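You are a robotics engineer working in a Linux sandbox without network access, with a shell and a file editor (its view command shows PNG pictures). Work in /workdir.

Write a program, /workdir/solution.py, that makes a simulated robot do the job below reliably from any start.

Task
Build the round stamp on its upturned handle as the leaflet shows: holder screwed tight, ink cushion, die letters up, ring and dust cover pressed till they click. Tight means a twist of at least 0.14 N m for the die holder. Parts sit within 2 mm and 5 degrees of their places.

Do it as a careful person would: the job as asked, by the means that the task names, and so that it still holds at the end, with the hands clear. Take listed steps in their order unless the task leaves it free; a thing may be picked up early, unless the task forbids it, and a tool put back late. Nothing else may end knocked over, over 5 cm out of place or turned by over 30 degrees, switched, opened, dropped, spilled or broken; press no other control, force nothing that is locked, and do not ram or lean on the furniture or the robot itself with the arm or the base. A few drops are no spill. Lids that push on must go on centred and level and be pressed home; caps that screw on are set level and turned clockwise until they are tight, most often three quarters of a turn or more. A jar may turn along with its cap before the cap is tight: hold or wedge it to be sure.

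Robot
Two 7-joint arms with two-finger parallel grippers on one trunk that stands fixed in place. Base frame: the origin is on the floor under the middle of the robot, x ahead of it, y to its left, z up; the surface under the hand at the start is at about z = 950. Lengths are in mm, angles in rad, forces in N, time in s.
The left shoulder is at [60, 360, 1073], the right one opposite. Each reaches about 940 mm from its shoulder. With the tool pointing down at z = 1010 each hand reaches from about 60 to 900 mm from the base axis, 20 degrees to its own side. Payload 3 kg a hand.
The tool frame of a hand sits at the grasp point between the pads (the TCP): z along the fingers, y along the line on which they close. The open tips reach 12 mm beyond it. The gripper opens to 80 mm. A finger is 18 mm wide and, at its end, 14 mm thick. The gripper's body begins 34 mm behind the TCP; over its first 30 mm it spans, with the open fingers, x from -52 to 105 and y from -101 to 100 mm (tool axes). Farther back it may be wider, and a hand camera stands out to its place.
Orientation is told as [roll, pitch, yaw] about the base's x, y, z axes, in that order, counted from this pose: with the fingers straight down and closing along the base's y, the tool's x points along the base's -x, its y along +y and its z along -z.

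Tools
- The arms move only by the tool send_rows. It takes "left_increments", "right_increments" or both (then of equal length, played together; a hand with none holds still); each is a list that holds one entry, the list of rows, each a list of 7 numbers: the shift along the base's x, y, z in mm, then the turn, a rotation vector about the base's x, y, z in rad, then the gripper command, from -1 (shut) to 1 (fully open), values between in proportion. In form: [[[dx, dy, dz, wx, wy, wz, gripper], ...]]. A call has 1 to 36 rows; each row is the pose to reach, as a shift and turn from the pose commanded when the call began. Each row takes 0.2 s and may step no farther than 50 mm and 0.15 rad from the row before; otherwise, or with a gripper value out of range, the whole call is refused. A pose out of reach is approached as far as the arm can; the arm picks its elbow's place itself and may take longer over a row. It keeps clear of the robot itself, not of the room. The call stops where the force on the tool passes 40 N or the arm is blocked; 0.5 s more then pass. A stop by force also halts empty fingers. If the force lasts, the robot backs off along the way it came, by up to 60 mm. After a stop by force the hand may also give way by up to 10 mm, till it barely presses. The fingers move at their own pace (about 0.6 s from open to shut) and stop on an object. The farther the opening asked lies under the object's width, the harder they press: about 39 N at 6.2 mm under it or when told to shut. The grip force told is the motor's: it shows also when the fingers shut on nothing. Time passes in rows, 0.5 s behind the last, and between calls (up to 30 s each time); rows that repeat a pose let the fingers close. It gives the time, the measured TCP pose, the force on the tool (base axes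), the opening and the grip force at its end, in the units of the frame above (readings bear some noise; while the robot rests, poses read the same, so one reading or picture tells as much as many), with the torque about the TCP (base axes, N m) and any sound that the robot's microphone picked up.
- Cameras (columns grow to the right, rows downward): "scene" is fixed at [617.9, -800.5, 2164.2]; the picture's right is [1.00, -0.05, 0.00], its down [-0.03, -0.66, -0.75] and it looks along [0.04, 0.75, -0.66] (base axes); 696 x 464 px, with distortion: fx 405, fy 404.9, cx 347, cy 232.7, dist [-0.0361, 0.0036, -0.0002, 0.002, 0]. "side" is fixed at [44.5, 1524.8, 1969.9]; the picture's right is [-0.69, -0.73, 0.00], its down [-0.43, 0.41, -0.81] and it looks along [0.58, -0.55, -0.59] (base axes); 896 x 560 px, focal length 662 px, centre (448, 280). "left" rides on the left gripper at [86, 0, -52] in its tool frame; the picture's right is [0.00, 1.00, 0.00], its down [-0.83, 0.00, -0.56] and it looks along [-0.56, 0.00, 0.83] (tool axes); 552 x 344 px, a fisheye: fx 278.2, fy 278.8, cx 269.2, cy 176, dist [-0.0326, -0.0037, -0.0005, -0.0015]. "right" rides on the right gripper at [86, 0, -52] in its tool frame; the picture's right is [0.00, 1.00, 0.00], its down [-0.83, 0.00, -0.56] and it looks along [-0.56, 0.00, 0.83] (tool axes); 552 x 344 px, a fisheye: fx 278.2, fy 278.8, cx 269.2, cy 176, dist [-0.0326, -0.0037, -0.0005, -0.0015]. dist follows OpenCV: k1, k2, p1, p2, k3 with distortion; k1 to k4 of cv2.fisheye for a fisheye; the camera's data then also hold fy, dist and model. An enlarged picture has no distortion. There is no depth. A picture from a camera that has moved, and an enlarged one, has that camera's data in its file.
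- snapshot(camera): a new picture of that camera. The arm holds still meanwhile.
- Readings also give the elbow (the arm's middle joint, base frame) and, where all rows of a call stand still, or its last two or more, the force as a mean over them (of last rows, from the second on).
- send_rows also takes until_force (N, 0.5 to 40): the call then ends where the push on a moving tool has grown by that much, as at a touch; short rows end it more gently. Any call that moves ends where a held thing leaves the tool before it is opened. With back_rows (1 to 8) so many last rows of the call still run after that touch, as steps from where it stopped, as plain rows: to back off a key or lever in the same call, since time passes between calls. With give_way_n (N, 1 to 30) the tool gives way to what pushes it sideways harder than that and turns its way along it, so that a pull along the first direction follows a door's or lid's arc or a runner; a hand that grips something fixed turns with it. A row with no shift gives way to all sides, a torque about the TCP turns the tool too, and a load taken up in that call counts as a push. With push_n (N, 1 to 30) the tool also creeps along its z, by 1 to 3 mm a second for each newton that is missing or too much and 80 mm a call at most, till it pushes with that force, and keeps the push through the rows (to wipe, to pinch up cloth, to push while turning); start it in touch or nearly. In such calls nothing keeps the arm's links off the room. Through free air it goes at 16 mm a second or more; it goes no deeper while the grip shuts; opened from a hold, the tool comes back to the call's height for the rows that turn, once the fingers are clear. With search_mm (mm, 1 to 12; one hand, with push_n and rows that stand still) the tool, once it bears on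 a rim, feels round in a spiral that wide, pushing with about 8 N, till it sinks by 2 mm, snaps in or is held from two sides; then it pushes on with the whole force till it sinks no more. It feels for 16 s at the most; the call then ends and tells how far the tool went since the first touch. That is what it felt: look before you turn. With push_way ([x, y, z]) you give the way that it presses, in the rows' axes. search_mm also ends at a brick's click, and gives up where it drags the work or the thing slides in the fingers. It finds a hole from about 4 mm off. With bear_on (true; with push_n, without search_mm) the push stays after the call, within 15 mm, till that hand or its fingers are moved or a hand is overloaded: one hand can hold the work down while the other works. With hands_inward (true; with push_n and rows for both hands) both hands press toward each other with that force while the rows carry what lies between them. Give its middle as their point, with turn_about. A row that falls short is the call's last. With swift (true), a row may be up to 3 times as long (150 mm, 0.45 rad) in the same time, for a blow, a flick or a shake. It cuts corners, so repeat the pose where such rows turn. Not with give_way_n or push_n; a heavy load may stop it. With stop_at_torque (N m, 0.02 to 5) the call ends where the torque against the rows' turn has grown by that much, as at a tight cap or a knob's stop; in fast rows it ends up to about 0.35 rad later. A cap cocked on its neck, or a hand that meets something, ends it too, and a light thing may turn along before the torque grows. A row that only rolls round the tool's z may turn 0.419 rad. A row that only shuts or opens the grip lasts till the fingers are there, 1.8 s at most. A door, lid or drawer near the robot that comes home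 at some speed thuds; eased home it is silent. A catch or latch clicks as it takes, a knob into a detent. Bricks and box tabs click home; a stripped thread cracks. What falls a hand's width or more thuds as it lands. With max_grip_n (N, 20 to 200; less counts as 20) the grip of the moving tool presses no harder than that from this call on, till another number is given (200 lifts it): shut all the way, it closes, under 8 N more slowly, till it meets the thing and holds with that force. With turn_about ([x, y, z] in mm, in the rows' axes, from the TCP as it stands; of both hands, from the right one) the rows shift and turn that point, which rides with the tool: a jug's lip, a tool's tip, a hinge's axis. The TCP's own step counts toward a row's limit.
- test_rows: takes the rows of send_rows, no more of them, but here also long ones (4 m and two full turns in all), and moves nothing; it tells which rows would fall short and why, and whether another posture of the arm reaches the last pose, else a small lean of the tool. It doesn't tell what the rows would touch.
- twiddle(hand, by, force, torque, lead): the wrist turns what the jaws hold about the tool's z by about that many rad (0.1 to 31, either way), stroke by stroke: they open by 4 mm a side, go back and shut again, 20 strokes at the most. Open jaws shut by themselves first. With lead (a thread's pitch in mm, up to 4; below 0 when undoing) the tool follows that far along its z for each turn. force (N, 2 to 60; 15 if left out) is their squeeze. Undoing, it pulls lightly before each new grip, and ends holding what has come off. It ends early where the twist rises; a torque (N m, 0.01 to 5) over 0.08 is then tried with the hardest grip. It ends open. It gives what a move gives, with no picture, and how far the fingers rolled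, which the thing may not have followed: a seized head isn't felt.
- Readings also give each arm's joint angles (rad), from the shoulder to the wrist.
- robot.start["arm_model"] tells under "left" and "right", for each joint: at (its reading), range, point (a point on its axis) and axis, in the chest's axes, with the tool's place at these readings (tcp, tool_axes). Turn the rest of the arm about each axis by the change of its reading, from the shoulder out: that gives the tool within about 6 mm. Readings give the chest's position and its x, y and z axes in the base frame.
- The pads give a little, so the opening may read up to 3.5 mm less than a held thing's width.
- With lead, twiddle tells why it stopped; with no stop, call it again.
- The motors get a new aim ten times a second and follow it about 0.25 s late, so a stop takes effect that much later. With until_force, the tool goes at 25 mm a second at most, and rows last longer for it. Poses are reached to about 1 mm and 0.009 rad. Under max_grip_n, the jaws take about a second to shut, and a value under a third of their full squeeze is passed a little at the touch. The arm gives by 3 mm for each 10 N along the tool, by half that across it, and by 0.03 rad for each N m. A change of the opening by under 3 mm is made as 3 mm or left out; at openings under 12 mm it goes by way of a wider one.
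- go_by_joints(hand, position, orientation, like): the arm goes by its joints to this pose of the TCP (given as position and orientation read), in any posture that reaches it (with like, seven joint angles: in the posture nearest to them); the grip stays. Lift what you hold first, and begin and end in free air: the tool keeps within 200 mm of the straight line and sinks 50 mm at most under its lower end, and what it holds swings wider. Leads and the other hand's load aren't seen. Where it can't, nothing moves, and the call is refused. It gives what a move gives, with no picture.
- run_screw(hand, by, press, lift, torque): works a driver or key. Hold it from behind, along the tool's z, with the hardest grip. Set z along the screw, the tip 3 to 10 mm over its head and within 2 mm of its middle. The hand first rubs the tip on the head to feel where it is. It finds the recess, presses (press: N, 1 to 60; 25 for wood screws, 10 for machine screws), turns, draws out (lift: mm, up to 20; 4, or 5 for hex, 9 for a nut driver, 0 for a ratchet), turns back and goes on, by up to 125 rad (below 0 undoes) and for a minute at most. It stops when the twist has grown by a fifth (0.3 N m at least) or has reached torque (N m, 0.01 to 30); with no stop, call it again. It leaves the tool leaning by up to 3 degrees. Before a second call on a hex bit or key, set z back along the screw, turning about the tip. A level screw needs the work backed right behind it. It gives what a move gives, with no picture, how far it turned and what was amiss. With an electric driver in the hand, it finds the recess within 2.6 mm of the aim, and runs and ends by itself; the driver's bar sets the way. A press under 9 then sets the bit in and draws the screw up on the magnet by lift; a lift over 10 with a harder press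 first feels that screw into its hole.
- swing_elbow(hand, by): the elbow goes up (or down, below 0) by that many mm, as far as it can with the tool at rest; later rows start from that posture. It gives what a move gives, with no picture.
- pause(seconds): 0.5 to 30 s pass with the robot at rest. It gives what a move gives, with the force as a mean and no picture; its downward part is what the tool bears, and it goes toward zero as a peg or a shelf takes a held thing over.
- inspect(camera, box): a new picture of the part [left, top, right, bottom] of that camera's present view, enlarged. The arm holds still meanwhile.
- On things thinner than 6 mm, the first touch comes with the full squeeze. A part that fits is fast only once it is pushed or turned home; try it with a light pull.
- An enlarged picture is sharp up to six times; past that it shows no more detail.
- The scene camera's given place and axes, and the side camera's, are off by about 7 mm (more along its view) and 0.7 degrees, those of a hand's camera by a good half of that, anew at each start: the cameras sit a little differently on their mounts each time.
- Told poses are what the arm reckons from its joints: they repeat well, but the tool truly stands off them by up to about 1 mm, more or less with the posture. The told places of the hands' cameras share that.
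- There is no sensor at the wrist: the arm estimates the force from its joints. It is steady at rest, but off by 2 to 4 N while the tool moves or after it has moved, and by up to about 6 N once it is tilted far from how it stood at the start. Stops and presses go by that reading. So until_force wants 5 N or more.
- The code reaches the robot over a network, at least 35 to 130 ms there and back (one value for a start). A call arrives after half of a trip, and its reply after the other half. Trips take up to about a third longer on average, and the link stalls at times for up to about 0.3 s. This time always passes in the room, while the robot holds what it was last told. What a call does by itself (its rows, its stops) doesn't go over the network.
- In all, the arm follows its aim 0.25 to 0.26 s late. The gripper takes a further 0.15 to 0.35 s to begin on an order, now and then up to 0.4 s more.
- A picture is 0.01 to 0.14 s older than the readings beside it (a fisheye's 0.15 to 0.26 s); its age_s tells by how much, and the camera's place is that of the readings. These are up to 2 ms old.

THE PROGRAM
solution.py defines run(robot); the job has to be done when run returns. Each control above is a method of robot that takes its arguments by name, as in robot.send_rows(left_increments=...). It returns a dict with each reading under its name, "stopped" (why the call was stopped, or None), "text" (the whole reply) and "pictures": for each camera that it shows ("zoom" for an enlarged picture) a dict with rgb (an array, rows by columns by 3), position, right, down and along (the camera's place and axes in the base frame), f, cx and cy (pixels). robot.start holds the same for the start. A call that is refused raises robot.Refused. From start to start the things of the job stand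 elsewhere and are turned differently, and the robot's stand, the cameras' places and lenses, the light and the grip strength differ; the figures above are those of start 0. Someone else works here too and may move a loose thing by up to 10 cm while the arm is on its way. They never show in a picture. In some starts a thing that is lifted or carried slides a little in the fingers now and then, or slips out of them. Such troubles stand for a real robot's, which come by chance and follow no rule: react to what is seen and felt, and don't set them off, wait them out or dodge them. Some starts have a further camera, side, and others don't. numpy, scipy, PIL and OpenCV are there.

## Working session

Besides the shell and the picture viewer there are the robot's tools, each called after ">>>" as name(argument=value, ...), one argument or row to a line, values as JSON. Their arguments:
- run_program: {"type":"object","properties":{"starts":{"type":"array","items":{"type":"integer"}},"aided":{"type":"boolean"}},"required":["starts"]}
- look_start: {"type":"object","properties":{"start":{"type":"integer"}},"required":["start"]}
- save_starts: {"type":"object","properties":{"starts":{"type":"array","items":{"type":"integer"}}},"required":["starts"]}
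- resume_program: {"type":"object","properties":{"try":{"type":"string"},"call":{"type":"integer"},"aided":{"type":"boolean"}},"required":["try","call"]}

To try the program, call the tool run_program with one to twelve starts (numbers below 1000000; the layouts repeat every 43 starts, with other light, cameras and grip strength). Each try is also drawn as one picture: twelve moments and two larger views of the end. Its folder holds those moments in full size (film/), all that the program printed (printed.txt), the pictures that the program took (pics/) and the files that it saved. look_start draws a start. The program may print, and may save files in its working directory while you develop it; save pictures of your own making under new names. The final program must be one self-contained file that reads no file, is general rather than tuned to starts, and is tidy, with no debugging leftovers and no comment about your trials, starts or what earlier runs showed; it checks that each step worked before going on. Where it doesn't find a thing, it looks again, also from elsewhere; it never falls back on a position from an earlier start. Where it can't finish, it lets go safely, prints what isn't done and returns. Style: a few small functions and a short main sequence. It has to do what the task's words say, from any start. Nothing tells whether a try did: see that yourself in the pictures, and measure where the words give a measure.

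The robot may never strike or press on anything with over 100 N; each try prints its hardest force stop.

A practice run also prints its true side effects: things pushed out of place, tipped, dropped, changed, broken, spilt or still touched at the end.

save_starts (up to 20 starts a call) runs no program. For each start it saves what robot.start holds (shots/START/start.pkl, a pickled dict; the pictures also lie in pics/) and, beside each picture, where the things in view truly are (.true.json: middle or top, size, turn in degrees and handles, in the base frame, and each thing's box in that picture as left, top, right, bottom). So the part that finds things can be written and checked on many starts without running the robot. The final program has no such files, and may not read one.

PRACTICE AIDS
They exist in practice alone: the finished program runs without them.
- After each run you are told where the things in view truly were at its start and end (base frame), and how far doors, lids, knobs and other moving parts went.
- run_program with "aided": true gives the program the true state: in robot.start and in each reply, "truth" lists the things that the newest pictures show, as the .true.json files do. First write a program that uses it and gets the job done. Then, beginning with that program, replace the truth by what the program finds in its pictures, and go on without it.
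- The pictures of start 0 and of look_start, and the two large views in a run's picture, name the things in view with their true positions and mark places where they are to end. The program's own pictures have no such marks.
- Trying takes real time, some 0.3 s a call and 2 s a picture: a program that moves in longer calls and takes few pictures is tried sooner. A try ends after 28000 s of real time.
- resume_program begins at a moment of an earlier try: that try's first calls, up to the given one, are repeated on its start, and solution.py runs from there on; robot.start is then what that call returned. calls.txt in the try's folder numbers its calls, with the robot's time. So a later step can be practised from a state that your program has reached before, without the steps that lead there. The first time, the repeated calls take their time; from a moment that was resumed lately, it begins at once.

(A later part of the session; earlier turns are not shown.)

View /workdir/pics/a.png

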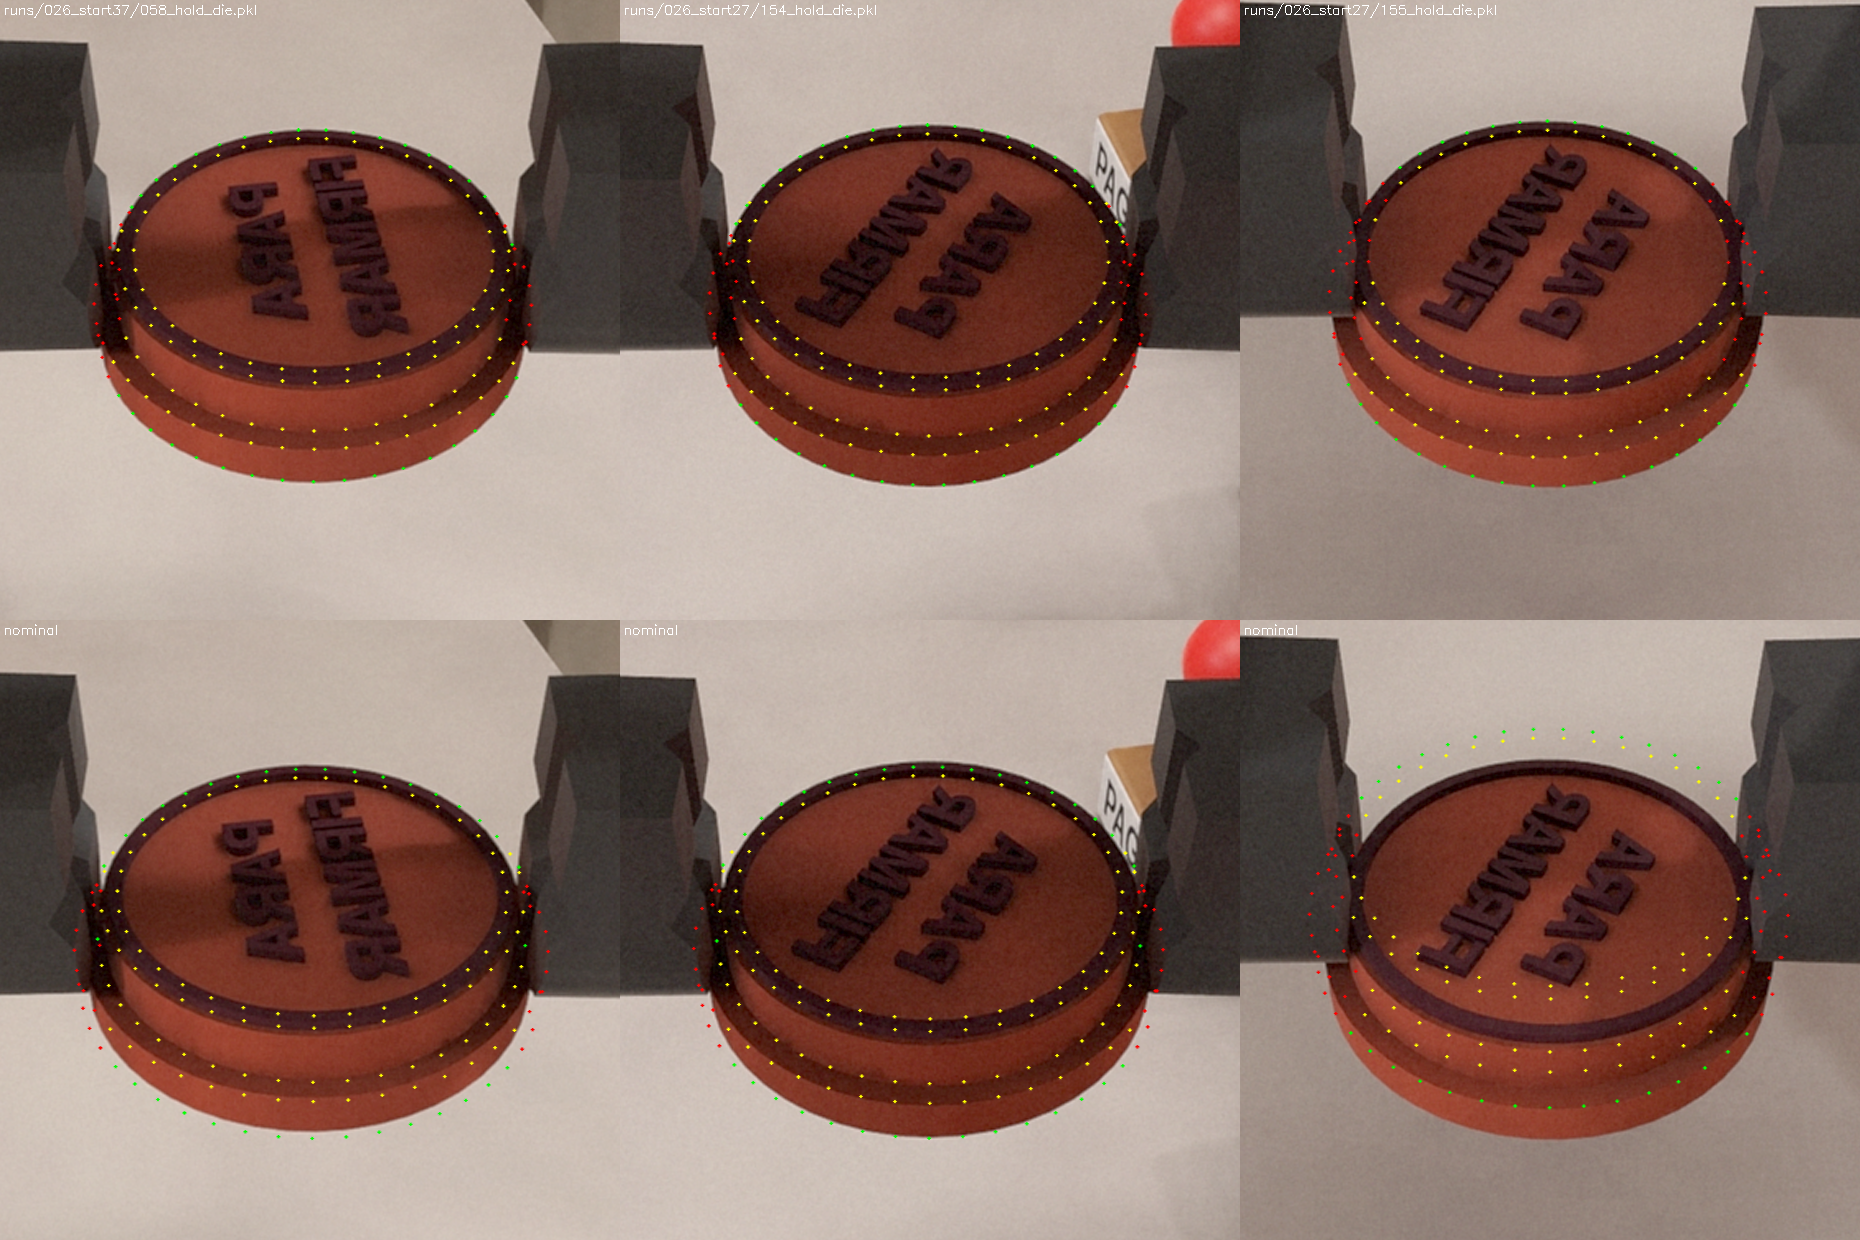

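```bash
cd /workdir && wc -l src/*.py && cat src/a_head.py src/b_parts.py src/c_vision.py
```

```text
   94 src/a_head.py
   80 src/b_parts.py
  145 src/c_vision.py
  158 src/d_hand.py
  119 src/e_room.py
   80 src/f_plan.py
  220 src/g_job.py
  896 total
"""Builds the round stamp on its upturned handle. Lengths are in mm, angles in rad, forces in N."""
from dataclasses import dataclass
from itertools import product
from operator import itemgetter

import cv2
import numpy as np
from scipy import ndimage
from scipy.spatial import cKDTree
from scipy.spatial.transform import Rotation

X, Y, UP = np.eye(3)
FINGERS_DOWN = np.diag([-1.0, 1.0, -1.0])
TIP = 12.8  # how far the finger tips reach beyond the TCP
COUNTER = 950.0
CEILING = COUNTER + 300  # the hands pass over everything at this height
first = itemgetter(0)


class Stuck(Exception):
    """A step that did not work."""


# ---------------------------------------------------------------- geometry

def length(v):
    return np.linalg.norm(v, axis=-1)


def unit(v):
    return v / np.maximum(length(v), 1e-9)[..., None]


def turn(vector):
    return Rotation.from_rotvec(vector).as_matrix()


def turn_vector(matrix):
    return Rotation.from_matrix(matrix).as_rotvec()


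def angle(a, b):
    return np.arctan2(length(np.cross(a, b)), np.dot(a, b))


def swing(a, b):
    """The shortest turn that takes direction a to direction b, as a rotation vector."""
    axis = np.cross(a, b)
    return angle(a, b) * (unit(axis) if length(axis) > 1e-6 else X)


def cylindrical(r, z, around):
    return np.stack(np.broadcast_arrays(r * np.cos(around), r * np.sin(around), z), -1)


def level_grid(span, step):
    steps = np.arange(-int(span / step), int(span / step) + 1) * step
    return np.array(list(product(steps, steps, [0.0])))


@dataclass
class Pose:
    """A point and three axes (the columns). A part's point is the middle of its foot, its z points to its top."""
    at: np.ndarray
    axes: np.ndarray

    @staticmethod
    def standing(at, up=UP):
        return Pose(np.array(at, float), turn(swing(UP, up)))

    @staticmethod
    def of_tool(at, yaw, lean=(0, 0, 0)):
        return Pose(np.array(at, float), turn(lean) @ turn(UP * yaw) @ FINGERS_DOWN)

    @property
    def z(self):
        return self.axes[:, 2]

    def __call__(self, points):
        return self.at + np.asarray(points) @ self.axes.T

    def __mul__(self, other):
        return Pose(self(other.at), self.axes @ other.axes)

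    def __add__(self, shift):
        return Pose(self.at + shift, self.axes)

    def inverse(self):
        return Pose(-self.at @ self.axes, self.axes.T)


ORIGIN = Pose.standing([0, 0, 0])


# ---------------------------------------------------------------- the parts

class Part:
    """A turned part.

    tone: its brightness, redness and blueness beside the counter's. seat: how high its foot sits in the stamp.
    width, tips: how wide it is in a grip, and how high over its foot the finger tips then end.
    profile: (radius, height, sharp corner), from the middle of the foot round to the top.
    """

    def __init__(self, name, tone, seat, width, tips, profile, clear=False):
        self.name, self.tone, self.seat, self.width, self.tips, self.clear = name, tone, seat, width, tips, clear
        self.corners, self.sharp = np.array(profile, float)[:, :2], np.array(profile)[:, 2] > 0
        self.radius, self.height = self.corners.max(0)
        self.middle = UP * self.height / 2
        sides = np.roll(self.corners, -1, 0) - self.corners
        self.normals = unit(sides[:, ::-1] * [1, -1])
        solid = np.zeros((700, 300), np.uint8)
        cv2.fillPoly(solid, [np.int32(self.corners * 10 + [0, 10])], 1)
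        self.solid = cv2.erode(solid, np.ones((5, 5))) > 0
        self.rims = np.array([(k, a) for k, (r, _) in enumerate(self.corners)
                              for a in np.linspace(0, 2 * np.pi, int(r * 2.5), endpoint=False)])
        self.walls = np.array([(k, *(self.corners[k] + side * t)) for k, side in enumerate(sides)
                               for n in [int(length(side) / 2)] for t in (np.arange(n) + 0.5) / max(n, 1)])

    def facing(self, side, points, eye):
        radial = unit(points * [1, 1, 0])
        normal = radial * self.normals[side, :1] + UP * self.normals[side, 1:]
        return (normal * (eye - points)).sum(1) > 0

    def in_sight(self, points, eye):
        march = points[:, None] + unit(eye - points)[:, None] * np.arange(0.8, 66, 1.3)[:, None]
        r, z = np.hypot(march[..., 0], march[..., 1]), march[..., 2]
        return ~self.solid[np.clip(z * 10 + 10, 0, 699).astype(int), np.minimum(r * 10, 299).astype(int)].any(1)

    def outline(self, eye):
        """Points, directions and weights of the edges seen from the eye, all in the part's own frame."""
        k, around = self.rims[:, 0].astype(int), self.rims[:, 1]
        rim = cylindrical(*self.corners[k].T, around)
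        before, after = self.facing(k - 1, rim, eye), self.facing(k, rim, eye)
        weights = np.where(before != after, 1.0, 0.5 * (before & self.sharp[k]))
        k, r, z = np.tile(self.walls, (2, 1)).T
        out, up = self.normals[k.astype(int)].T
        grazing = (out * r - up * (eye[2] - z)) / (out * np.hypot(*eye[:2]) + 1e-9)
        flank = np.arctan2(eye[1], eye[0]) + np.arccos(np.clip(grazing, -1, 1)) * np.repeat([1, -1], len(self.walls))
        points = np.vstack([rim, cylindrical(r, z, flank)])
        directions = np.vstack([cylindrical(1, 0, around + np.pi / 2), cylindrical(-up, out, flank)])
        weights = np.r_[weights, abs(grazing) < 0.97]
        keep = np.flatnonzero(weights)
        weights[keep] *= self.in_sight(points[keep], eye)
        if self.clear:
            weights[:len(rim)] = np.maximum(weights[:len(rim)], 0.25 * self.sharp[self.rims[:, 0].astype(int)])
        keep = weights > 0
        return points[keep], directions[keep], weights[keep]

    def foot_lift(self, up):
        """How high the foot's middle lies over the lowest point when the axis points along up."""
        return -(self.corners @ [-np.hypot(*up[:2]), up[2]]).min()


HANDLE = Part('handle', (-0.8, 0.36, -0.19), 0, 30, 42, [
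    (0, 0, 0), (22, 0, 0), (22.7, 1, 0), (22.7, 14, 0), (18.9, 21, 0), (12.3, 28, 0), (11.1, 40, 0), (14.7, 50, 0),
    (15, 54, 1), (4, 54, 1), (4, 63, 0), (3, 64, 1), (0, 64, 0)])
HOLDER = Part('die holder', (-1.3, -0.07, 0.1), 54, 44, 13.5, [
    (4.2, 0, 1), (20, 0, 0), (27, 2, 1), (27, 12.2, 1), (22, 12.2, 1), (22, 23.8, 1), (21.3, 24.5, 1),
    (20.2, 24.5, 1), (19.5, 23.6, 1), (19.5, 13, 1), (0, 13, 0), (0, 11, 0), (4.2, 11, 0)])
CUSHION = Part('ink cushion', (-0.6, 0.21, 0.89), 67, 38, 2.5, [
    (0, 0, 0), (18.6, 0, 1), (19, 0.4, 0), (19, 6.6, 1), (18.6, 7, 0), (0, 7, 0)])
DIE = Part('rubber die', (-0.5, 0.64, -0.13), 74, 38, 2, [
    (0, 0, 0), (18.6, 0, 1), (19, 0.4, 0), (19, 4.1, 1), (17, 4.1, 1), (17, 7.8, 0), (16.4, 8.6, 1), (15.1, 8.6, 1),
    (0, 8.5, 0)])
RING = Part('retaining ring', (-0.7, -0.41, 0.61), 66.2, 49, 5.8, [
    (22.8, 0, 1), (27, 0, 1), (27, 3.9, 1), (24.5, 3.9, 1), (24.5, 14, 1), (23.8, 14.8, 1), (17.5, 14.8, 1),
    (17.5, 13, 1), (22.2, 13, 0), (22.2, 0.6, 0)])
COVER = Part('dust cover', (0, -0.1, 0.09), 70, 54, 7.5, [
    (25.6, 0, 0), (27, 0, 1), (27, 16.8, 1), (26, 17.8, 1), (0, 17.8, 0), (0, 15.8, 0), (24.8, 15.8, 1),
    (24.8, 0.9, 1)], clear=True)
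PARTS = (HANDLE, HOLDER, CUSHION, DIE, RING, COVER)


# ---------------------------------------------------------------- fitting outlines to pictures

CAMERA = Pose(np.array([86.0, 0, -52]), np.array([[0, 1, 0], [-0.8275, 0, -0.5615], [-0.5615, 0, 0.8275]]).T)
PAD_EDGES = [((8.6, 49.5, -4.5), (8.6, 49.5, 7)), ((-8, 48.1, -5.8), (7, 48.1, -5.8)),
             ((8.6, 41, 9.7), (8.6, 48.5, 9.7)), ((-9, 41, -5.45), (-9, 47, -5.45)),
             ((8.75, 54.4, -4.5), (8.75, 54.4, 6)), ((-8.8, 40.05, -5), (-8.8, 40.05, 0.5))]
FREE = np.array([1e-3, 1e-3, 1e-3, 1, 1, 1])  # how firmly a fit keeps to its first guess: three shifts, three turns
LEVEL = np.array([1e-3, 1e-3, 1e-3, 1e7, 1e7, 1])
PINCHED = np.array([1e-3, 1e-3, 1e-3, 1e5, 1, 1e3])
MOUNTED = np.array([1e-2, 1e-2, 1e-2, 2e4, 2e4, 2e4])
TILTS = [cylindrical(np.sin(tilt), np.cos(tilt), 2 * np.pi * k / count)
         for tilt, count in ((0, 1), (0.17, 6), (0.34, 12)) for k in range(count)]


def sample(image, pixels):
    flat = pixels.reshape(len(pixels), -1, 2).astype(np.float32)
    values = cv2.remap(image, flat, None, cv2.INTER_LINEAR, borderMode=cv2.BORDER_REPLICATE)
    return values.reshape(*pixels.shape[:-1], -1)


class View:
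    """An enlarged picture from a hand's camera, with the poses of that camera and of the tool."""

    def __init__(self, picture, tool, mount, opening):
        self.tool, self.camera, self.opening, self.eye = tool, tool * mount, opening, tool(mount.at)
        self.f, self.centre = picture['f'], np.array([picture['cx'], picture['cy']])
        self.lens = np.array([[self.f, 0, self.centre[0]], [0, self.f, self.centre[1]], [0, 0, 1]])
        self.log = np.log(picture['rgb'].astype(np.float32) + 20)
        self.size = np.array(self.log.shape[1::-1])
        self.fields = {}

    def project(self, points):
        seen = (points - self.eye) @ self.camera.axes
        return self.centre + self.f * seen[..., :2] / np.maximum(seen[..., 2:], 1e-3)

    def shows(self, points):
        """Which points lie in the picture and are not hidden by the hand."""
        pixels = self.project(points)
        shown = ((pixels > 2) & (pixels < self.size - 3)).all(-1)
        eye, points = self.tool.inverse()(self.eye), self.tool.inverse()(points)
        for x in (-10, 0, 10) if self.opening else ():
            share = (x - eye[0]) / (points[..., 0] - eye[0] - 1e-9)
            _, y, z = np.moveaxis(eye + share[..., None] * (points - eye), -1, 0)
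            beside = abs(y) - self.opening / 2
            hand = (z < -28) | ((z < TIP + 1) & (beside > -1.5) & (beside < 16 - np.minimum(z, 0)))
            shown &= ~(hand & (share > 0) & (share < 1.03))
        return shown

    def trace(self, outline, pose):
        """The outline's points in sight, their directions, their weights and their normals in the picture."""
        points, directions, weights = outline(pose.inverse()(self.eye))
        shown = self.shows(pose(points))
        points, directions = pose(points[shown]), directions[shown] @ pose.axes.T
        normals = unit(self.project(points + 0.1 * directions) - self.project(points))[:, ::-1] * [1, -1]
        return points, directions, weights[shown], normals

    def edge_field(self, blur):
        """The direction of the edge at each pixel, as cosine and sine of its double, faded where there is none."""
        blur = max(round(blur, 1), 0.8)
        if blur not in self.fields:
            smooth = cv2.GaussianBlur(self.log, (0, 0), blur)
            doubled = ((cv2.Sobel(smooth, -1, 1, 0) + 1j * cv2.Sobel(smooth, -1, 0, 1)) ** 2).sum(2) * (blur / 8) ** 2
            doubled /= abs(doubled) + 0.02 ** 2
            self.fields[blur] = cv2.GaussianBlur(np.dstack([doubled.real, doubled.imag]), (0, 0), blur)
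        return self.fields[blur]

    def edges_near(self, pixels, normals, reach, blur):
        """How far along each normal the best edge lies, in pixels, and how clear it is (0 to 1)."""
        steps = np.arange(-int(reach + 3 * blur), int(reach + 3 * blur) + 1)
        along = normals[:, ::-1] * [1, -1]
        grid = (pixels[:, None, None] + normals[:, None, None] * steps[:, None, None]
                + along[:, None, None] * (np.arange(-2, 3) * blur)[:, None])
        slope = blur * length(ndimage.gaussian_filter1d(sample(self.log, grid).mean(2), blur, 1, order=1))
        left, middle, right = slope[:, :-2], slope[:, 1:-1], slope[:, 2:]
        offset = steps[1:-1] + 0.5 * (right - left) / np.maximum(2 * middle - left - right, 1e-6)
        clear = (middle >= left) * (middle > right) * middle ** 2 / (middle ** 2 + 0.03 ** 2)
        best = (clear * middle ** 0.3 * np.exp(-np.minimum(abs(offset) / reach, 9) ** 2)).argmax(1)[:, None]
        return np.take_along_axis(offset, best, 1)[:, 0], np.take_along_axis(clear, best, 1)[:, 0]


def edge_match(outline, pose, view, shifts, grain):
    """How well the picture's edges follow the outline (up to 1), for each shift of the pose."""
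    points, _, weights, normals = view.trace(outline, pose)
    if len(points) < 20:
        return np.zeros(len(shifts))
    some = np.linspace(0, len(points) - 1, 110).astype(int)
    doubled = (normals[some] @ [1, 1j]) ** 2 * weights[some] / weights[some].sum()
    field = view.edge_field(0.4 * grain * view.f / ((points.mean(0) - view.eye) @ view.camera.z))
    seen = sample(field, view.project(points[some, None] + shifts))
    return doubled.real @ seen[..., 0] + doubled.imag @ seen[..., 1]


def refine(outline, pose, views, stiffness, reaches=(2.5, 2, 1.5, 1.2, 1, 0.8, 0.6, 0.5)):
    """Moves a pose till its outline lies on the pictures' edges. Gives the share of the outline found and the pose."""
    start = pose
    for reach in reaches:
        rows, errors, weights, found, total = [], [], [], 0, 0
        for view in views:
            points, directions, weight, normals = view.trace(outline, pose)
            if len(points) < 20:
                continue
            across, pixels = unit(np.cross(points - view.eye, directions)), view.project(points)
            scale = ((view.project(points + across) - pixels) * normals).sum(1)
            per_mm = np.median(abs(scale))
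            span = max(reach * per_mm, 1.2)
            offset, clear = view.edges_near(pixels, normals, span, max(0.9, 0.16 * per_mm))
            agree = clear * np.exp(-np.minimum(abs(offset) / span, 9) ** 2)
            rows.append(np.hstack([across, np.cross(points - pose.at, across)]))
            errors.append(np.where(agree > 1e-6, offset / scale, 0))
            weights.append(weight * agree * min(per_mm / 3, 1) ** 2)
            found, total = found + weight @ agree, total + weight.sum()
        if not rows:
            return 0.0, pose
        rows, errors, weights = np.vstack(rows), np.concatenate(errors), np.concatenate(weights)
        drift = np.r_[pose.at - start.at, turn_vector(pose.axes @ start.axes.T)]
        step = np.linalg.solve((rows.T * weights) @ rows + np.diag(stiffness),
                               (rows.T * weights) @ errors - stiffness * drift)
        pose = Pose(pose.at + step[:3], turn(step[3:]) @ pose.axes)
    return found / total, pose


def fit(outline, guesses, shifts, view, stiffness):
    """Tries each guess at each shift and refines the best. Gives the share of the outline found and the pose."""
    matches = np.array([edge_match(outline, guess, view, shifts, 1) for guess in guesses])
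    starts = [guesses[k] + shifts[matches[k].argmax()] for k in np.argsort(-matches.max(1))[:3]]
    return max((refine(outline, start, [view], stiffness) for start in starts), key=first)


def pad_outline(_eye):
    """The straight edges of the two open fingers, in the frame of a camera that sits as it should."""
    ends = CAMERA.inverse()(np.vstack([PAD_EDGES, np.multiply(PAD_EDGES, [1, -1, 1])]))
    lines = [np.linspace(a, b, int(2 * length(b - a))) for a, b in ends]
    points = np.vstack(lines)
    return points, np.vstack([unit(np.gradient(line, axis=0)) for line in lines]), np.ones(len(points))


def camera_mount(picture):
    """How the camera truly sits on its hand, from an enlarged picture of the open fingers."""
    view = View(picture, ORIGIN, CAMERA, 0)
    shifts = np.vstack([level_grid(12, 0.85) + UP * depth for depth in np.arange(-20, 20.1, 1.25)]) @ CAMERA.axes.T
    guess = CAMERA + shifts[edge_match(pad_outline, CAMERA, view, shifts, 1).argmax()]
    share, seen = refine(pad_outline, guess, [view], MOUNTED, (1, 0.8, 0.6, 0.5, 0.4, 0.4))
    return share, CAMERA * seen.inverse() * CAMERA
```

```bash
cd /workdir && cat src/d_hand.py src/e_room.py src/f_plan.py
```

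```text
# ---------------------------------------------------------------- the hands

class Hand:
    """One arm with its gripper and its camera. load is the part that it carries, held that part's pose in the tool."""

    def __init__(self, robot, side):
        self.robot, self.side, self.reading = robot, side, robot.start
        self.outward = Y if side == 'left' else -Y
        self.shoulder = np.add(robot.start['chest position'], robot.start['arm_model'][side]['point'][1])
        self.home = Pose.of_tool(X * 300 + self.outward * 400 + UP * (CEILING + 35), -self.outward[1] * np.pi / 2)
        self.opening, self.mount, self.load, self.held, self.clicked = 80, None, None, None, False

    def read(self, name):
        return np.array(self.reading[f'{self.side}_{name}'], float)

    @property
    def pose(self):
        turned = Rotation.from_euler('xyz', self.read('orientation'))
        return Pose(self.read('position'), turned.as_matrix() @ FINGERS_DOWN)

    def middle_yaw(self, at):
        """The yaw at which the wrist stands in the middle of its range when the tool is at this place."""
        away = at - self.shoulder
        return np.arctan2(away[1], away[0]) - 0.82 * self.outward[1]

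    def attitude(self, pose):
        """A tool pose's lean (a level rotation vector) and its yaw within the wrist's range."""
        lean = swing(-UP, pose.z)
        ahead = -turn(-lean) @ pose.axes[:, 0]
        middle = self.middle_yaw(pose.at)
        return lean, middle + (np.arctan2(ahead[1], ahead[0]) - middle + np.pi) % (2 * np.pi) - np.pi

    def between(self, start, goal, step=40):
        """Poses along a straight move, with the wrist turning the way that it can."""
        a, b = (np.r_[pose.at, *self.attitude(pose)] for pose in (start, goal))
        count = int(max(length((b - a)[:3]) / step, length((b - a)[3:]) / 0.13)) + 1
        return [Pose.of_tool(c[:3], c[6], c[3:6]) for c in np.linspace(a, b, count + 1)[1:]]

    def rise(self):
        return self.pose + UP * (self.home.at[2] - self.pose.at[2])

    def holding(self, foot, yaw=None):
        """The tool pose that holds the load upright with its foot at a point."""
        axes = Pose.of_tool(foot, self.middle_yaw(foot) if yaw is None else yaw).axes
        axes = turn(swing(axes @ self.held.z, UP)) @ axes
        return Pose(foot - axes @ self.held.at, axes)

    def holds_square(self):
        wanted = UP * (TIP + self.load.tips)
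        return angle(self.held.z, -UP) < 0.08 and (abs(self.held.at - wanted) < [3, 3, 2]).all()

    def send(self, poses, **options):
        """Plays the poses as rows. Tells why the call was stopped, if it was."""
        here = self.pose
        rows = [np.r_[pose.at - here.at, turn_vector(pose.axes @ here.axes.T), self.opening / 40 - 1].tolist()
                for pose in poses]
        self.reading = self.robot.send_rows(**{f'{self.side}_increments': [rows]}, **options)
        self.clicked |= any(sound in self.reading['text'] for sound in ('snap', 'click'))
        if self.load and self.read('grip_width') < self.load.width - 12:
            part, self.load = self.load, None
            raise Stuck(f'the {part.name} is not in the fingers')
        return self.reading['stopped']

    def play(self, poses, **options):
        """Plays any number of poses and rests at the last. Tells whether it was stopped on the way."""
        calls = np.array_split(np.array(poses + poses[-1:] * 2), len(poses) // 22 + 1)
        return any(self.send(some, **options) for some in calls)

    def move(self, *goals):
        if self.play([pose for leg in zip((self.pose, *goals), goals) for pose in self.between(*leg)]):
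            raise Stuck(f'the {self.side} hand was stopped: {self.reading["stopped"]}')
        if length(self.pose.at - goals[-1].at) > 12:
            raise Stuck(f'the {self.side} hand did not get there')

    def move_exactly(self, goal):
        for _ in range(4):
            self.move(goal)
            if length((self.pose.at - goal.at) * [1, 1, 0.4]) < 0.3:
                break

    def feel(self, goal, step=1):
        """Moves slowly toward the goal. Tells whether it met something; it goes on once after a first touch."""
        return all(self.play(self.between(self.pose, goal, step), until_force=force) for force in (6, 7))

    def push(self, force, poses=None):
        self.send(poses or [self.pose] * 12, push_n=force)

    def unload(self):
        for _ in range(4):
            if self.read('ft_force')[2] > 4:
                self.send([self.pose + UP * 0.3 * (self.read('ft_force')[2] - 2)] * 3)

    def set_opening(self, opening):
        self.opening = opening
        self.send([self.pose] * 6)

    def grip(self, part):
        self.load = part
        self.set_opening(0)
        if self.read('grip_width') > part.width + 2:
            self.release()
            raise Stuck(f'the fingers hold the {part.name} by the wrong place')

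    def release(self):
        self.unload()
        self.load = None
        self.set_opening(min(self.read('grip_width') + 16, 80))

    def enlarge(self, box):
        return self.robot.inspect(camera=self.side, box=[int(edge) for edge in box])['pictures']['zoom']

    def picture(self, point, radius):
        """An enlarged picture of what lies within the radius of a point."""
        lens = self.robot.start['pictures'][self.side]
        seen = (self.pose * (self.mount or CAMERA)).inverse()(point)
        middle = [lens['cx'], lens['cy']] + lens['f'] * angle(seen, UP) * unit(seen[:2])
        half, size = max(lens['f'] * np.arctan(radius / length(seen)), 46), np.array(lens['rgb'].shape[1::-1])
        middle = np.clip(middle, 0, size)
        return self.enlarge(np.r_[np.maximum(middle - half, 0), np.minimum(middle + half, size)])

    def view(self, picture, tool=None):
        return View(picture, tool or self.pose, self.mount, self.read('grip_width'))

    def calibrate(self):
        """Finds how the camera sits from the open fingers, over other ground if they are not made out at first."""
        for _ in range(4):
            share, self.mount = camera_mount(self.picture(self.pose(UP * 3), 72))
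            if share > 0.75:
                return
            self.mount = None
            self.move(self.pose + (X - self.outward) * 30)
        raise Stuck(f'the {self.side} camera does not make out its fingers')

    def look_for(self, part, guess, level=False):
        """The pose of a part that lies about where it is guessed to be."""
        middle = guess(part.middle)
        view = self.view(self.picture(middle, max(part.radius, part.height / 2) + 20))
        guesses = [Pose.standing(middle - up * part.height / 2, up) for up in ([UP] if level else TILTS)]
        shifts = np.vstack([level_grid(12, 1) + unit(middle - view.eye) * depth for depth in (-8, -4, 0, 4, 8)])
        share, pose = fit(part.outline, guesses, shifts, view, LEVEL if level else FREE)
        if share < 0.42:
            raise Stuck(f'the {part.name} is not where it was')
        if angle(pose.z, UP) < 0.07:
            pose = refine(part.outline, Pose.standing(pose.at), [view], LEVEL, (1, 0.8, 0.6, 0.5))[1]
        return pose

    def check_hold(self):
        """Sees how the load really sits in the fingers."""
        part, middle = self.load, self.held(self.load.middle)
        view = self.view(self.picture(self.pose(middle), max(part.radius, part.height / 2) + 14), ORIGIN)
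        axes = [turn(Y * tilt) @ unit(self.held.z * [1, 0, 1]) for tilt in np.arange(-3, 4) * 0.13]
        guesses = [Pose.standing(middle * [1, 0, 1] - up * part.height / 2, up) for up in axes]
        share, self.held = fit(part.outline, guesses, level_grid(9, 0.75)[:, [0, 2, 1]], view, PINCHED)
        if share < 0.35:
            self.held = guesses[3]
            raise Stuck(f'the {part.name} is not made out in the fingers')


# ---------------------------------------------------------------- surveying the counter from above

TONES = np.array([[1 / 3, 1, 0], [1 / 3, -1, -1], [1 / 3, 0, 1]])


def slopes(view, blur=0.8):
    smooth = cv2.GaussianBlur(view.log, (0, 0), blur)
    return length(np.dstack([cv2.Sobel(smooth, -1, 1, 0), cv2.Sobel(smooth, -1, 0, 1)])) / 8


def texture(view):
    """A picture's fine detail, with the hand blanked out, and the ray of each pixel."""
    v, u = np.indices(view.log.shape[:2])
    rays = np.dstack([u, v, np.ones_like(u)]) @ np.linalg.inv(view.lens).T @ view.camera.axes.T
    free = cv2.erode(np.uint8(view.shows(view.eye + 400 * rays)), np.ones((13, 13)))
    return (cv2.GaussianBlur(view.log, (0, 0), 0.7) - cv2.GaussianBlur(view.log, (0, 0), 4)) * free[..., None], rays


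def edge_points(view, others):
    """Where the edges in a picture lie in space: at the height at which the other pictures show them alike."""
    def power(image):
        return cv2.blur(cv2.transform(image * image, np.ones((1, 3))), (5, 5))

    detail, rays = texture(view)
    details = [texture(other)[0] for other in others]
    own, powers = power(detail), [power(other) for other in details]
    drops = 1 / np.linspace(1 / (view.eye[2] - COUNTER + 35), 1 / (view.eye[2] - CEILING), 110)
    costs = np.zeros((len(drops), *own.shape), np.float32)
    for (k, drop), (other, its_detail, its_power) in product(enumerate(drops), zip(others, details, powers)):
        through = np.eye(3) - np.outer(view.eye - other.eye, UP) / drop
        warp = other.lens @ other.camera.axes.T @ through @ view.camera.axes @ np.linalg.inv(view.lens)
        seen, seen_power = (cv2.warpPerspective(image, warp, own.shape[::-1], flags=cv2.INTER_LINEAR | cv2.WARP_INVERSE_MAP)
                            for image in (its_detail, its_power))
        costs[k] += (power(seen - detail) + 0.003) / (seen_power + own + 0.003) / len(others)
    best = costs.argmin(0)
    rival = np.where(abs(np.arange(len(drops))[:, None, None] - best) > 5, costs, 9).min(0)
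    before, cost, after = (np.take_along_axis(costs, np.clip(best + i, 0, len(drops) - 1)[None], 0)[0] for i in (-1, 0, 1))
    level = best + 0.5 * (before - after) / np.maximum(before + after - 2 * cost, 1e-6)
    on_edge = slopes(view) > 0.7 * cv2.dilate(slopes(view), np.ones((9, 9)))
    sure = on_edge & (cost < 0.3) & (rival > 1.5 * cost + 0.08) & (best > 0) & (best < len(drops) - 1)
    return view.eye - rays[sure] * (np.interp(level[sure], np.arange(len(drops)), drops) / rays[sure, 2])[:, None]


def map_edges(stations):
    """The edge points on which the pictures from two opposite corners of a station agree."""
    found = [edge_points(views[k], views[:k] + views[k + 1:]) for views in stations for k in (0, 2)]
    return np.vstack([points[cKDTree(np.vstack(found[:i] + found[i + 1:])).query(points, 6)[0][:, -1] < 5]
                      for i, points in enumerate(found)])


def colour_match(part, view):
    tone = (cv2.GaussianBlur(view.log, (0, 0), 0.7) - np.median(view.log[:len(view.log) * 2 // 3], (0, 1))) @ TONES
    spread = np.r_[0.35, np.full(2, 0.06 + 0.14 * np.hypot(*part.tone[1:]))]
    return np.float32(np.exp(-0.5 * length((tone - part.tone) / spread) ** 2))


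def sightings(part, views, foot):
    """Scores and poses of the likeliest places of a part whose foot stands at about the given height."""
    grid = level_grid(300, 3) + views[0].eye * [1, 1, 0] + UP * (foot + part.height / 2)
    likeness = np.min([sample(colour_match(part, view), view.project(grid).reshape(201, 201, 2))[..., 0]
                       * view.shows(grid).reshape(201, 201) for view in views], 0)
    likeness = ndimage.gaussian_filter(likeness, part.radius / 5)
    peaks = (likeness * (likeness == ndimage.maximum_filter(likeness, 9))).ravel()
    shifts = level_grid(15, 1.5)
    for peak, higher in product(np.argsort(-peaks)[:5], (-10, 0, 10)):
        guess = Pose.standing([*grid[peak, :2], foot + higher])
        match = np.mean([edge_match(part.outline, guess, view, shifts, 3) for view in views], 0)
        yield match.max() * min(4 * peaks[peak], 1), guess + shifts[match.argmax()]


def bare_counter(views):
    """Places on the counter, and how far round each of them it is bare."""
    grid = (level_grid(400, 4) + [550, 0, COUNTER]).reshape(201, 201, 3)
    shown = np.array([view.shows(grid) for view in views])
    rough = [sample(cv2.dilate(slopes(view, 1.6), np.ones((5, 5))), view.project(grid))[..., 0] for view in views]
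    patches, _ = ndimage.label((shown & np.less(rough, 0.032)).sum(0) > 0.2 * shown.sum(0))
    counter = ndimage.binary_erosion(patches == np.bincount(patches[patches > 0]).argmax())
    return grid.reshape(-1, 3), 4 * ndimage.distance_transform_edt(counter).ravel()


class Room:
    """What a survey showed: the parts' poses, the other things as columns on the counter, and the bare places."""

    def __init__(self, stations, feet):
        views = sum(stations, [])
        self.poses = {}
        for part in feet:
            score, pose = max((seen for some, foot in product(stations, feet[part])
                               for seen in sightings(part, some, foot)), key=first)
            if score > 0.35:
                self.poses[part] = refine(part.outline, pose, views, FREE, (6, 5, 4, 3, 2.5, 2, 2, 2))[1]
        tops = map_edges(stations) - UP * 4
        for part, pose in self.poses.items():
            away = tops - pose(part.middle)
            tops = tops[(length(away[:, :2]) > part.radius + 12) | (away[:, 2] > part.height / 2 + 20)]
        tops = np.unique(np.round(tops / 4) * 4, axis=0)
        columns = np.vstack([tops - UP * down for down in range(0, 300, 12)])
        self.columns = cKDTree(columns[columns[:, 2] > COUNTER])
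        self.places, self.bare = bare_counter(views)

    def distance(self, points, but):
        """How far points are from the counter and from all that stands on it but one part."""
        distance = np.minimum(self.columns.query(points, distance_upper_bound=150)[0], points[..., 2] - COUNTER)
        for part, pose in self.poses.items():
            if part is not but:
                beside = length((points - pose(part.middle))[..., :2]) - part.radius
                above = points[..., 2] - pose(UP * part.height)[2] - part.radius * length(pose.z[:2])
                distance = np.minimum(distance, np.hypot(np.maximum(beside, 0), np.maximum(above, 0)))
        return distance

    def free_place(self, near, but):
        """A bare place on the counter near a point, with room for a hand beside the other parts."""
        room = self.bare
        for part, pose in self.poses.items():
            if part is not but:
                room = np.minimum(room, length((self.places - pose.at)[:, :2]) - 70 - (pose.at[2] > COUNTER + 40) * 30)
        return self.places[np.argmax(np.minimum(room, 100) - 0.1 * length(self.places - near))]


# ---------------------------------------------------------------- choosing grips and routes

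HOVER = UP * 60
REACH = 705  # from the shoulder to the middle of the wrist


def rod(a, b, radius):
    """Balls (x, y, z, radius) in a row from a to b."""
    return np.linspace([*a, radius], [*b, radius], int(length(np.subtract(a, b)) / radius) + 2)


def gripper_balls(opening):
    fingers = [rod((0, side * (opening / 2 + y), z), (0, side * (opening / 2 + y), z - 14), radius)
               for side in (1, -1) for y, z, radius in ((7, 4, 9), (13, -18, 12))]
    body = [rod((0, -84, z), (0, 84, z), 22) for z in (-55, -95)]
    return np.vstack(fingers + body + [(-38, 0, -62, 20), rod((93, 0, -65), (40, 0, -90), 22),
                                       rod((0, 0, -130), (0, 0, -260), 48)])


def arm_balls(hand, pose, balls):
    """The balls of the gripper and of the forearm at a tool pose, and whether the arm reaches that pose."""
    flange = pose([0, 0, -207])
    back = hand.shoulder - flange
    wrist = flange + 88 * unit(back - pose.z * (back @ pose.z))
    forearm = [[*(wrist + along * unit(hand.shoulder + 150 * UP - wrist)), 70] for along in (0, 70, 140)]
    return np.vstack([np.c_[pose(balls[:, :3]), balls[:, 3]], forearm]), 250 < length(wrist - hand.shoulder) < REACH


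def leeway(room, hand, poses, balls, but):
    """How much room each ball has at each pose, in units of the room that it should have; -9 if out of reach."""
    placed, reached = map(np.array, zip(*(arm_balls(hand, pose, balls) for pose in poses)))
    gaps = room.distance(placed[..., :3], but) - placed[..., 3]
    return np.where(reached[:, None], gaps / (6 + 0.6 * placed[..., 3]), -9)


def grip_in_part(part, around, lean):
    """The tool's pose in a part's frame when it grips the part, leaning about the line on which the fingers close."""
    axes = turn(UP * around) @ turn(Y * lean) @ FINGERS_DOWN
    tips = UP * (part.tips + 8 * abs(np.sin(lean)))
    return Pose(tips - TIP * axes[:, 2], axes)


def best_grip(room, hands, part):
    """The hand and tool pose with the most room to grip a part; square grips and short ways are preferred."""
    balls, choices = gripper_balls(part.width + 16), []
    for hand, lean in product(hands, np.arange(-3, 5) * 0.15):
        grips = [room.poses[part] * grip_in_part(part, around, lean) for around in np.arange(24) * np.pi / 12]
        crowding = np.exp(-3 * leeway(room, hand, grips, balls, part)).sum(1)
        for grip, cost in zip(grips, crowding):
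            yaw = hand.attitude(grip)[1]
            if abs(yaw - hand.middle_yaw(grip.at)) < 2.45 and arm_balls(hand, grip + HOVER, balls)[1]:
                way = length(grip.at - hand.pose.at) / 600 + 0.1 * abs(yaw - hand.attitude(hand.pose)[1])
                choices.append((cost + way + bool(lean) + 2 * lean ** 2 + angle(grip.z, -UP) ** 2, hand, grip))
    cost, hand, grip = min(choices, key=first, default=(np.inf, None, None))
    if cost > 30:
        raise Stuck(f'no hand can get at the {part.name}')
    return hand, grip


def route(room, hand, goal):
    """The poses at which a short, free way to the goal bends and ends."""
    balls, start = gripper_balls(hand.opening), hand.pose
    if hand.load:
        rim = hand.held(cylindrical(hand.load.radius - 8, 8, np.arange(8) * np.pi / 4))
        balls = np.vstack([balls, np.c_[rim, np.full(8, 8)]])
    bends = [end + X * x + Y * y + UP * z for end in (start, goal)
             for x, y, z in product((0, -80, -180), (0, -100, 100), (0, 35, 70, 140))]
    bends.sort(key=lambda bend: length(bend.at - start.at) + length(goal.at - bend.at))
    wanted = np.minimum(leeway(room, hand, [start, goal], balls, hand.load).min(0) - 0.2, 1.8).clip(-1)
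    best = (-1, None)
    for bend in bends:
        way = hand.between(start, bend, 25) + hand.between(bend, goal, 25)
        best = max(best, ((leeway(room, hand, way, balls, hand.load) - wanted).min(), bend), key=first)
        if best[0] > 0:
            break
    if best[1] is None:
        raise Stuck(f'the {hand.side} hand has no free way')
    return [best[1], goal]
```

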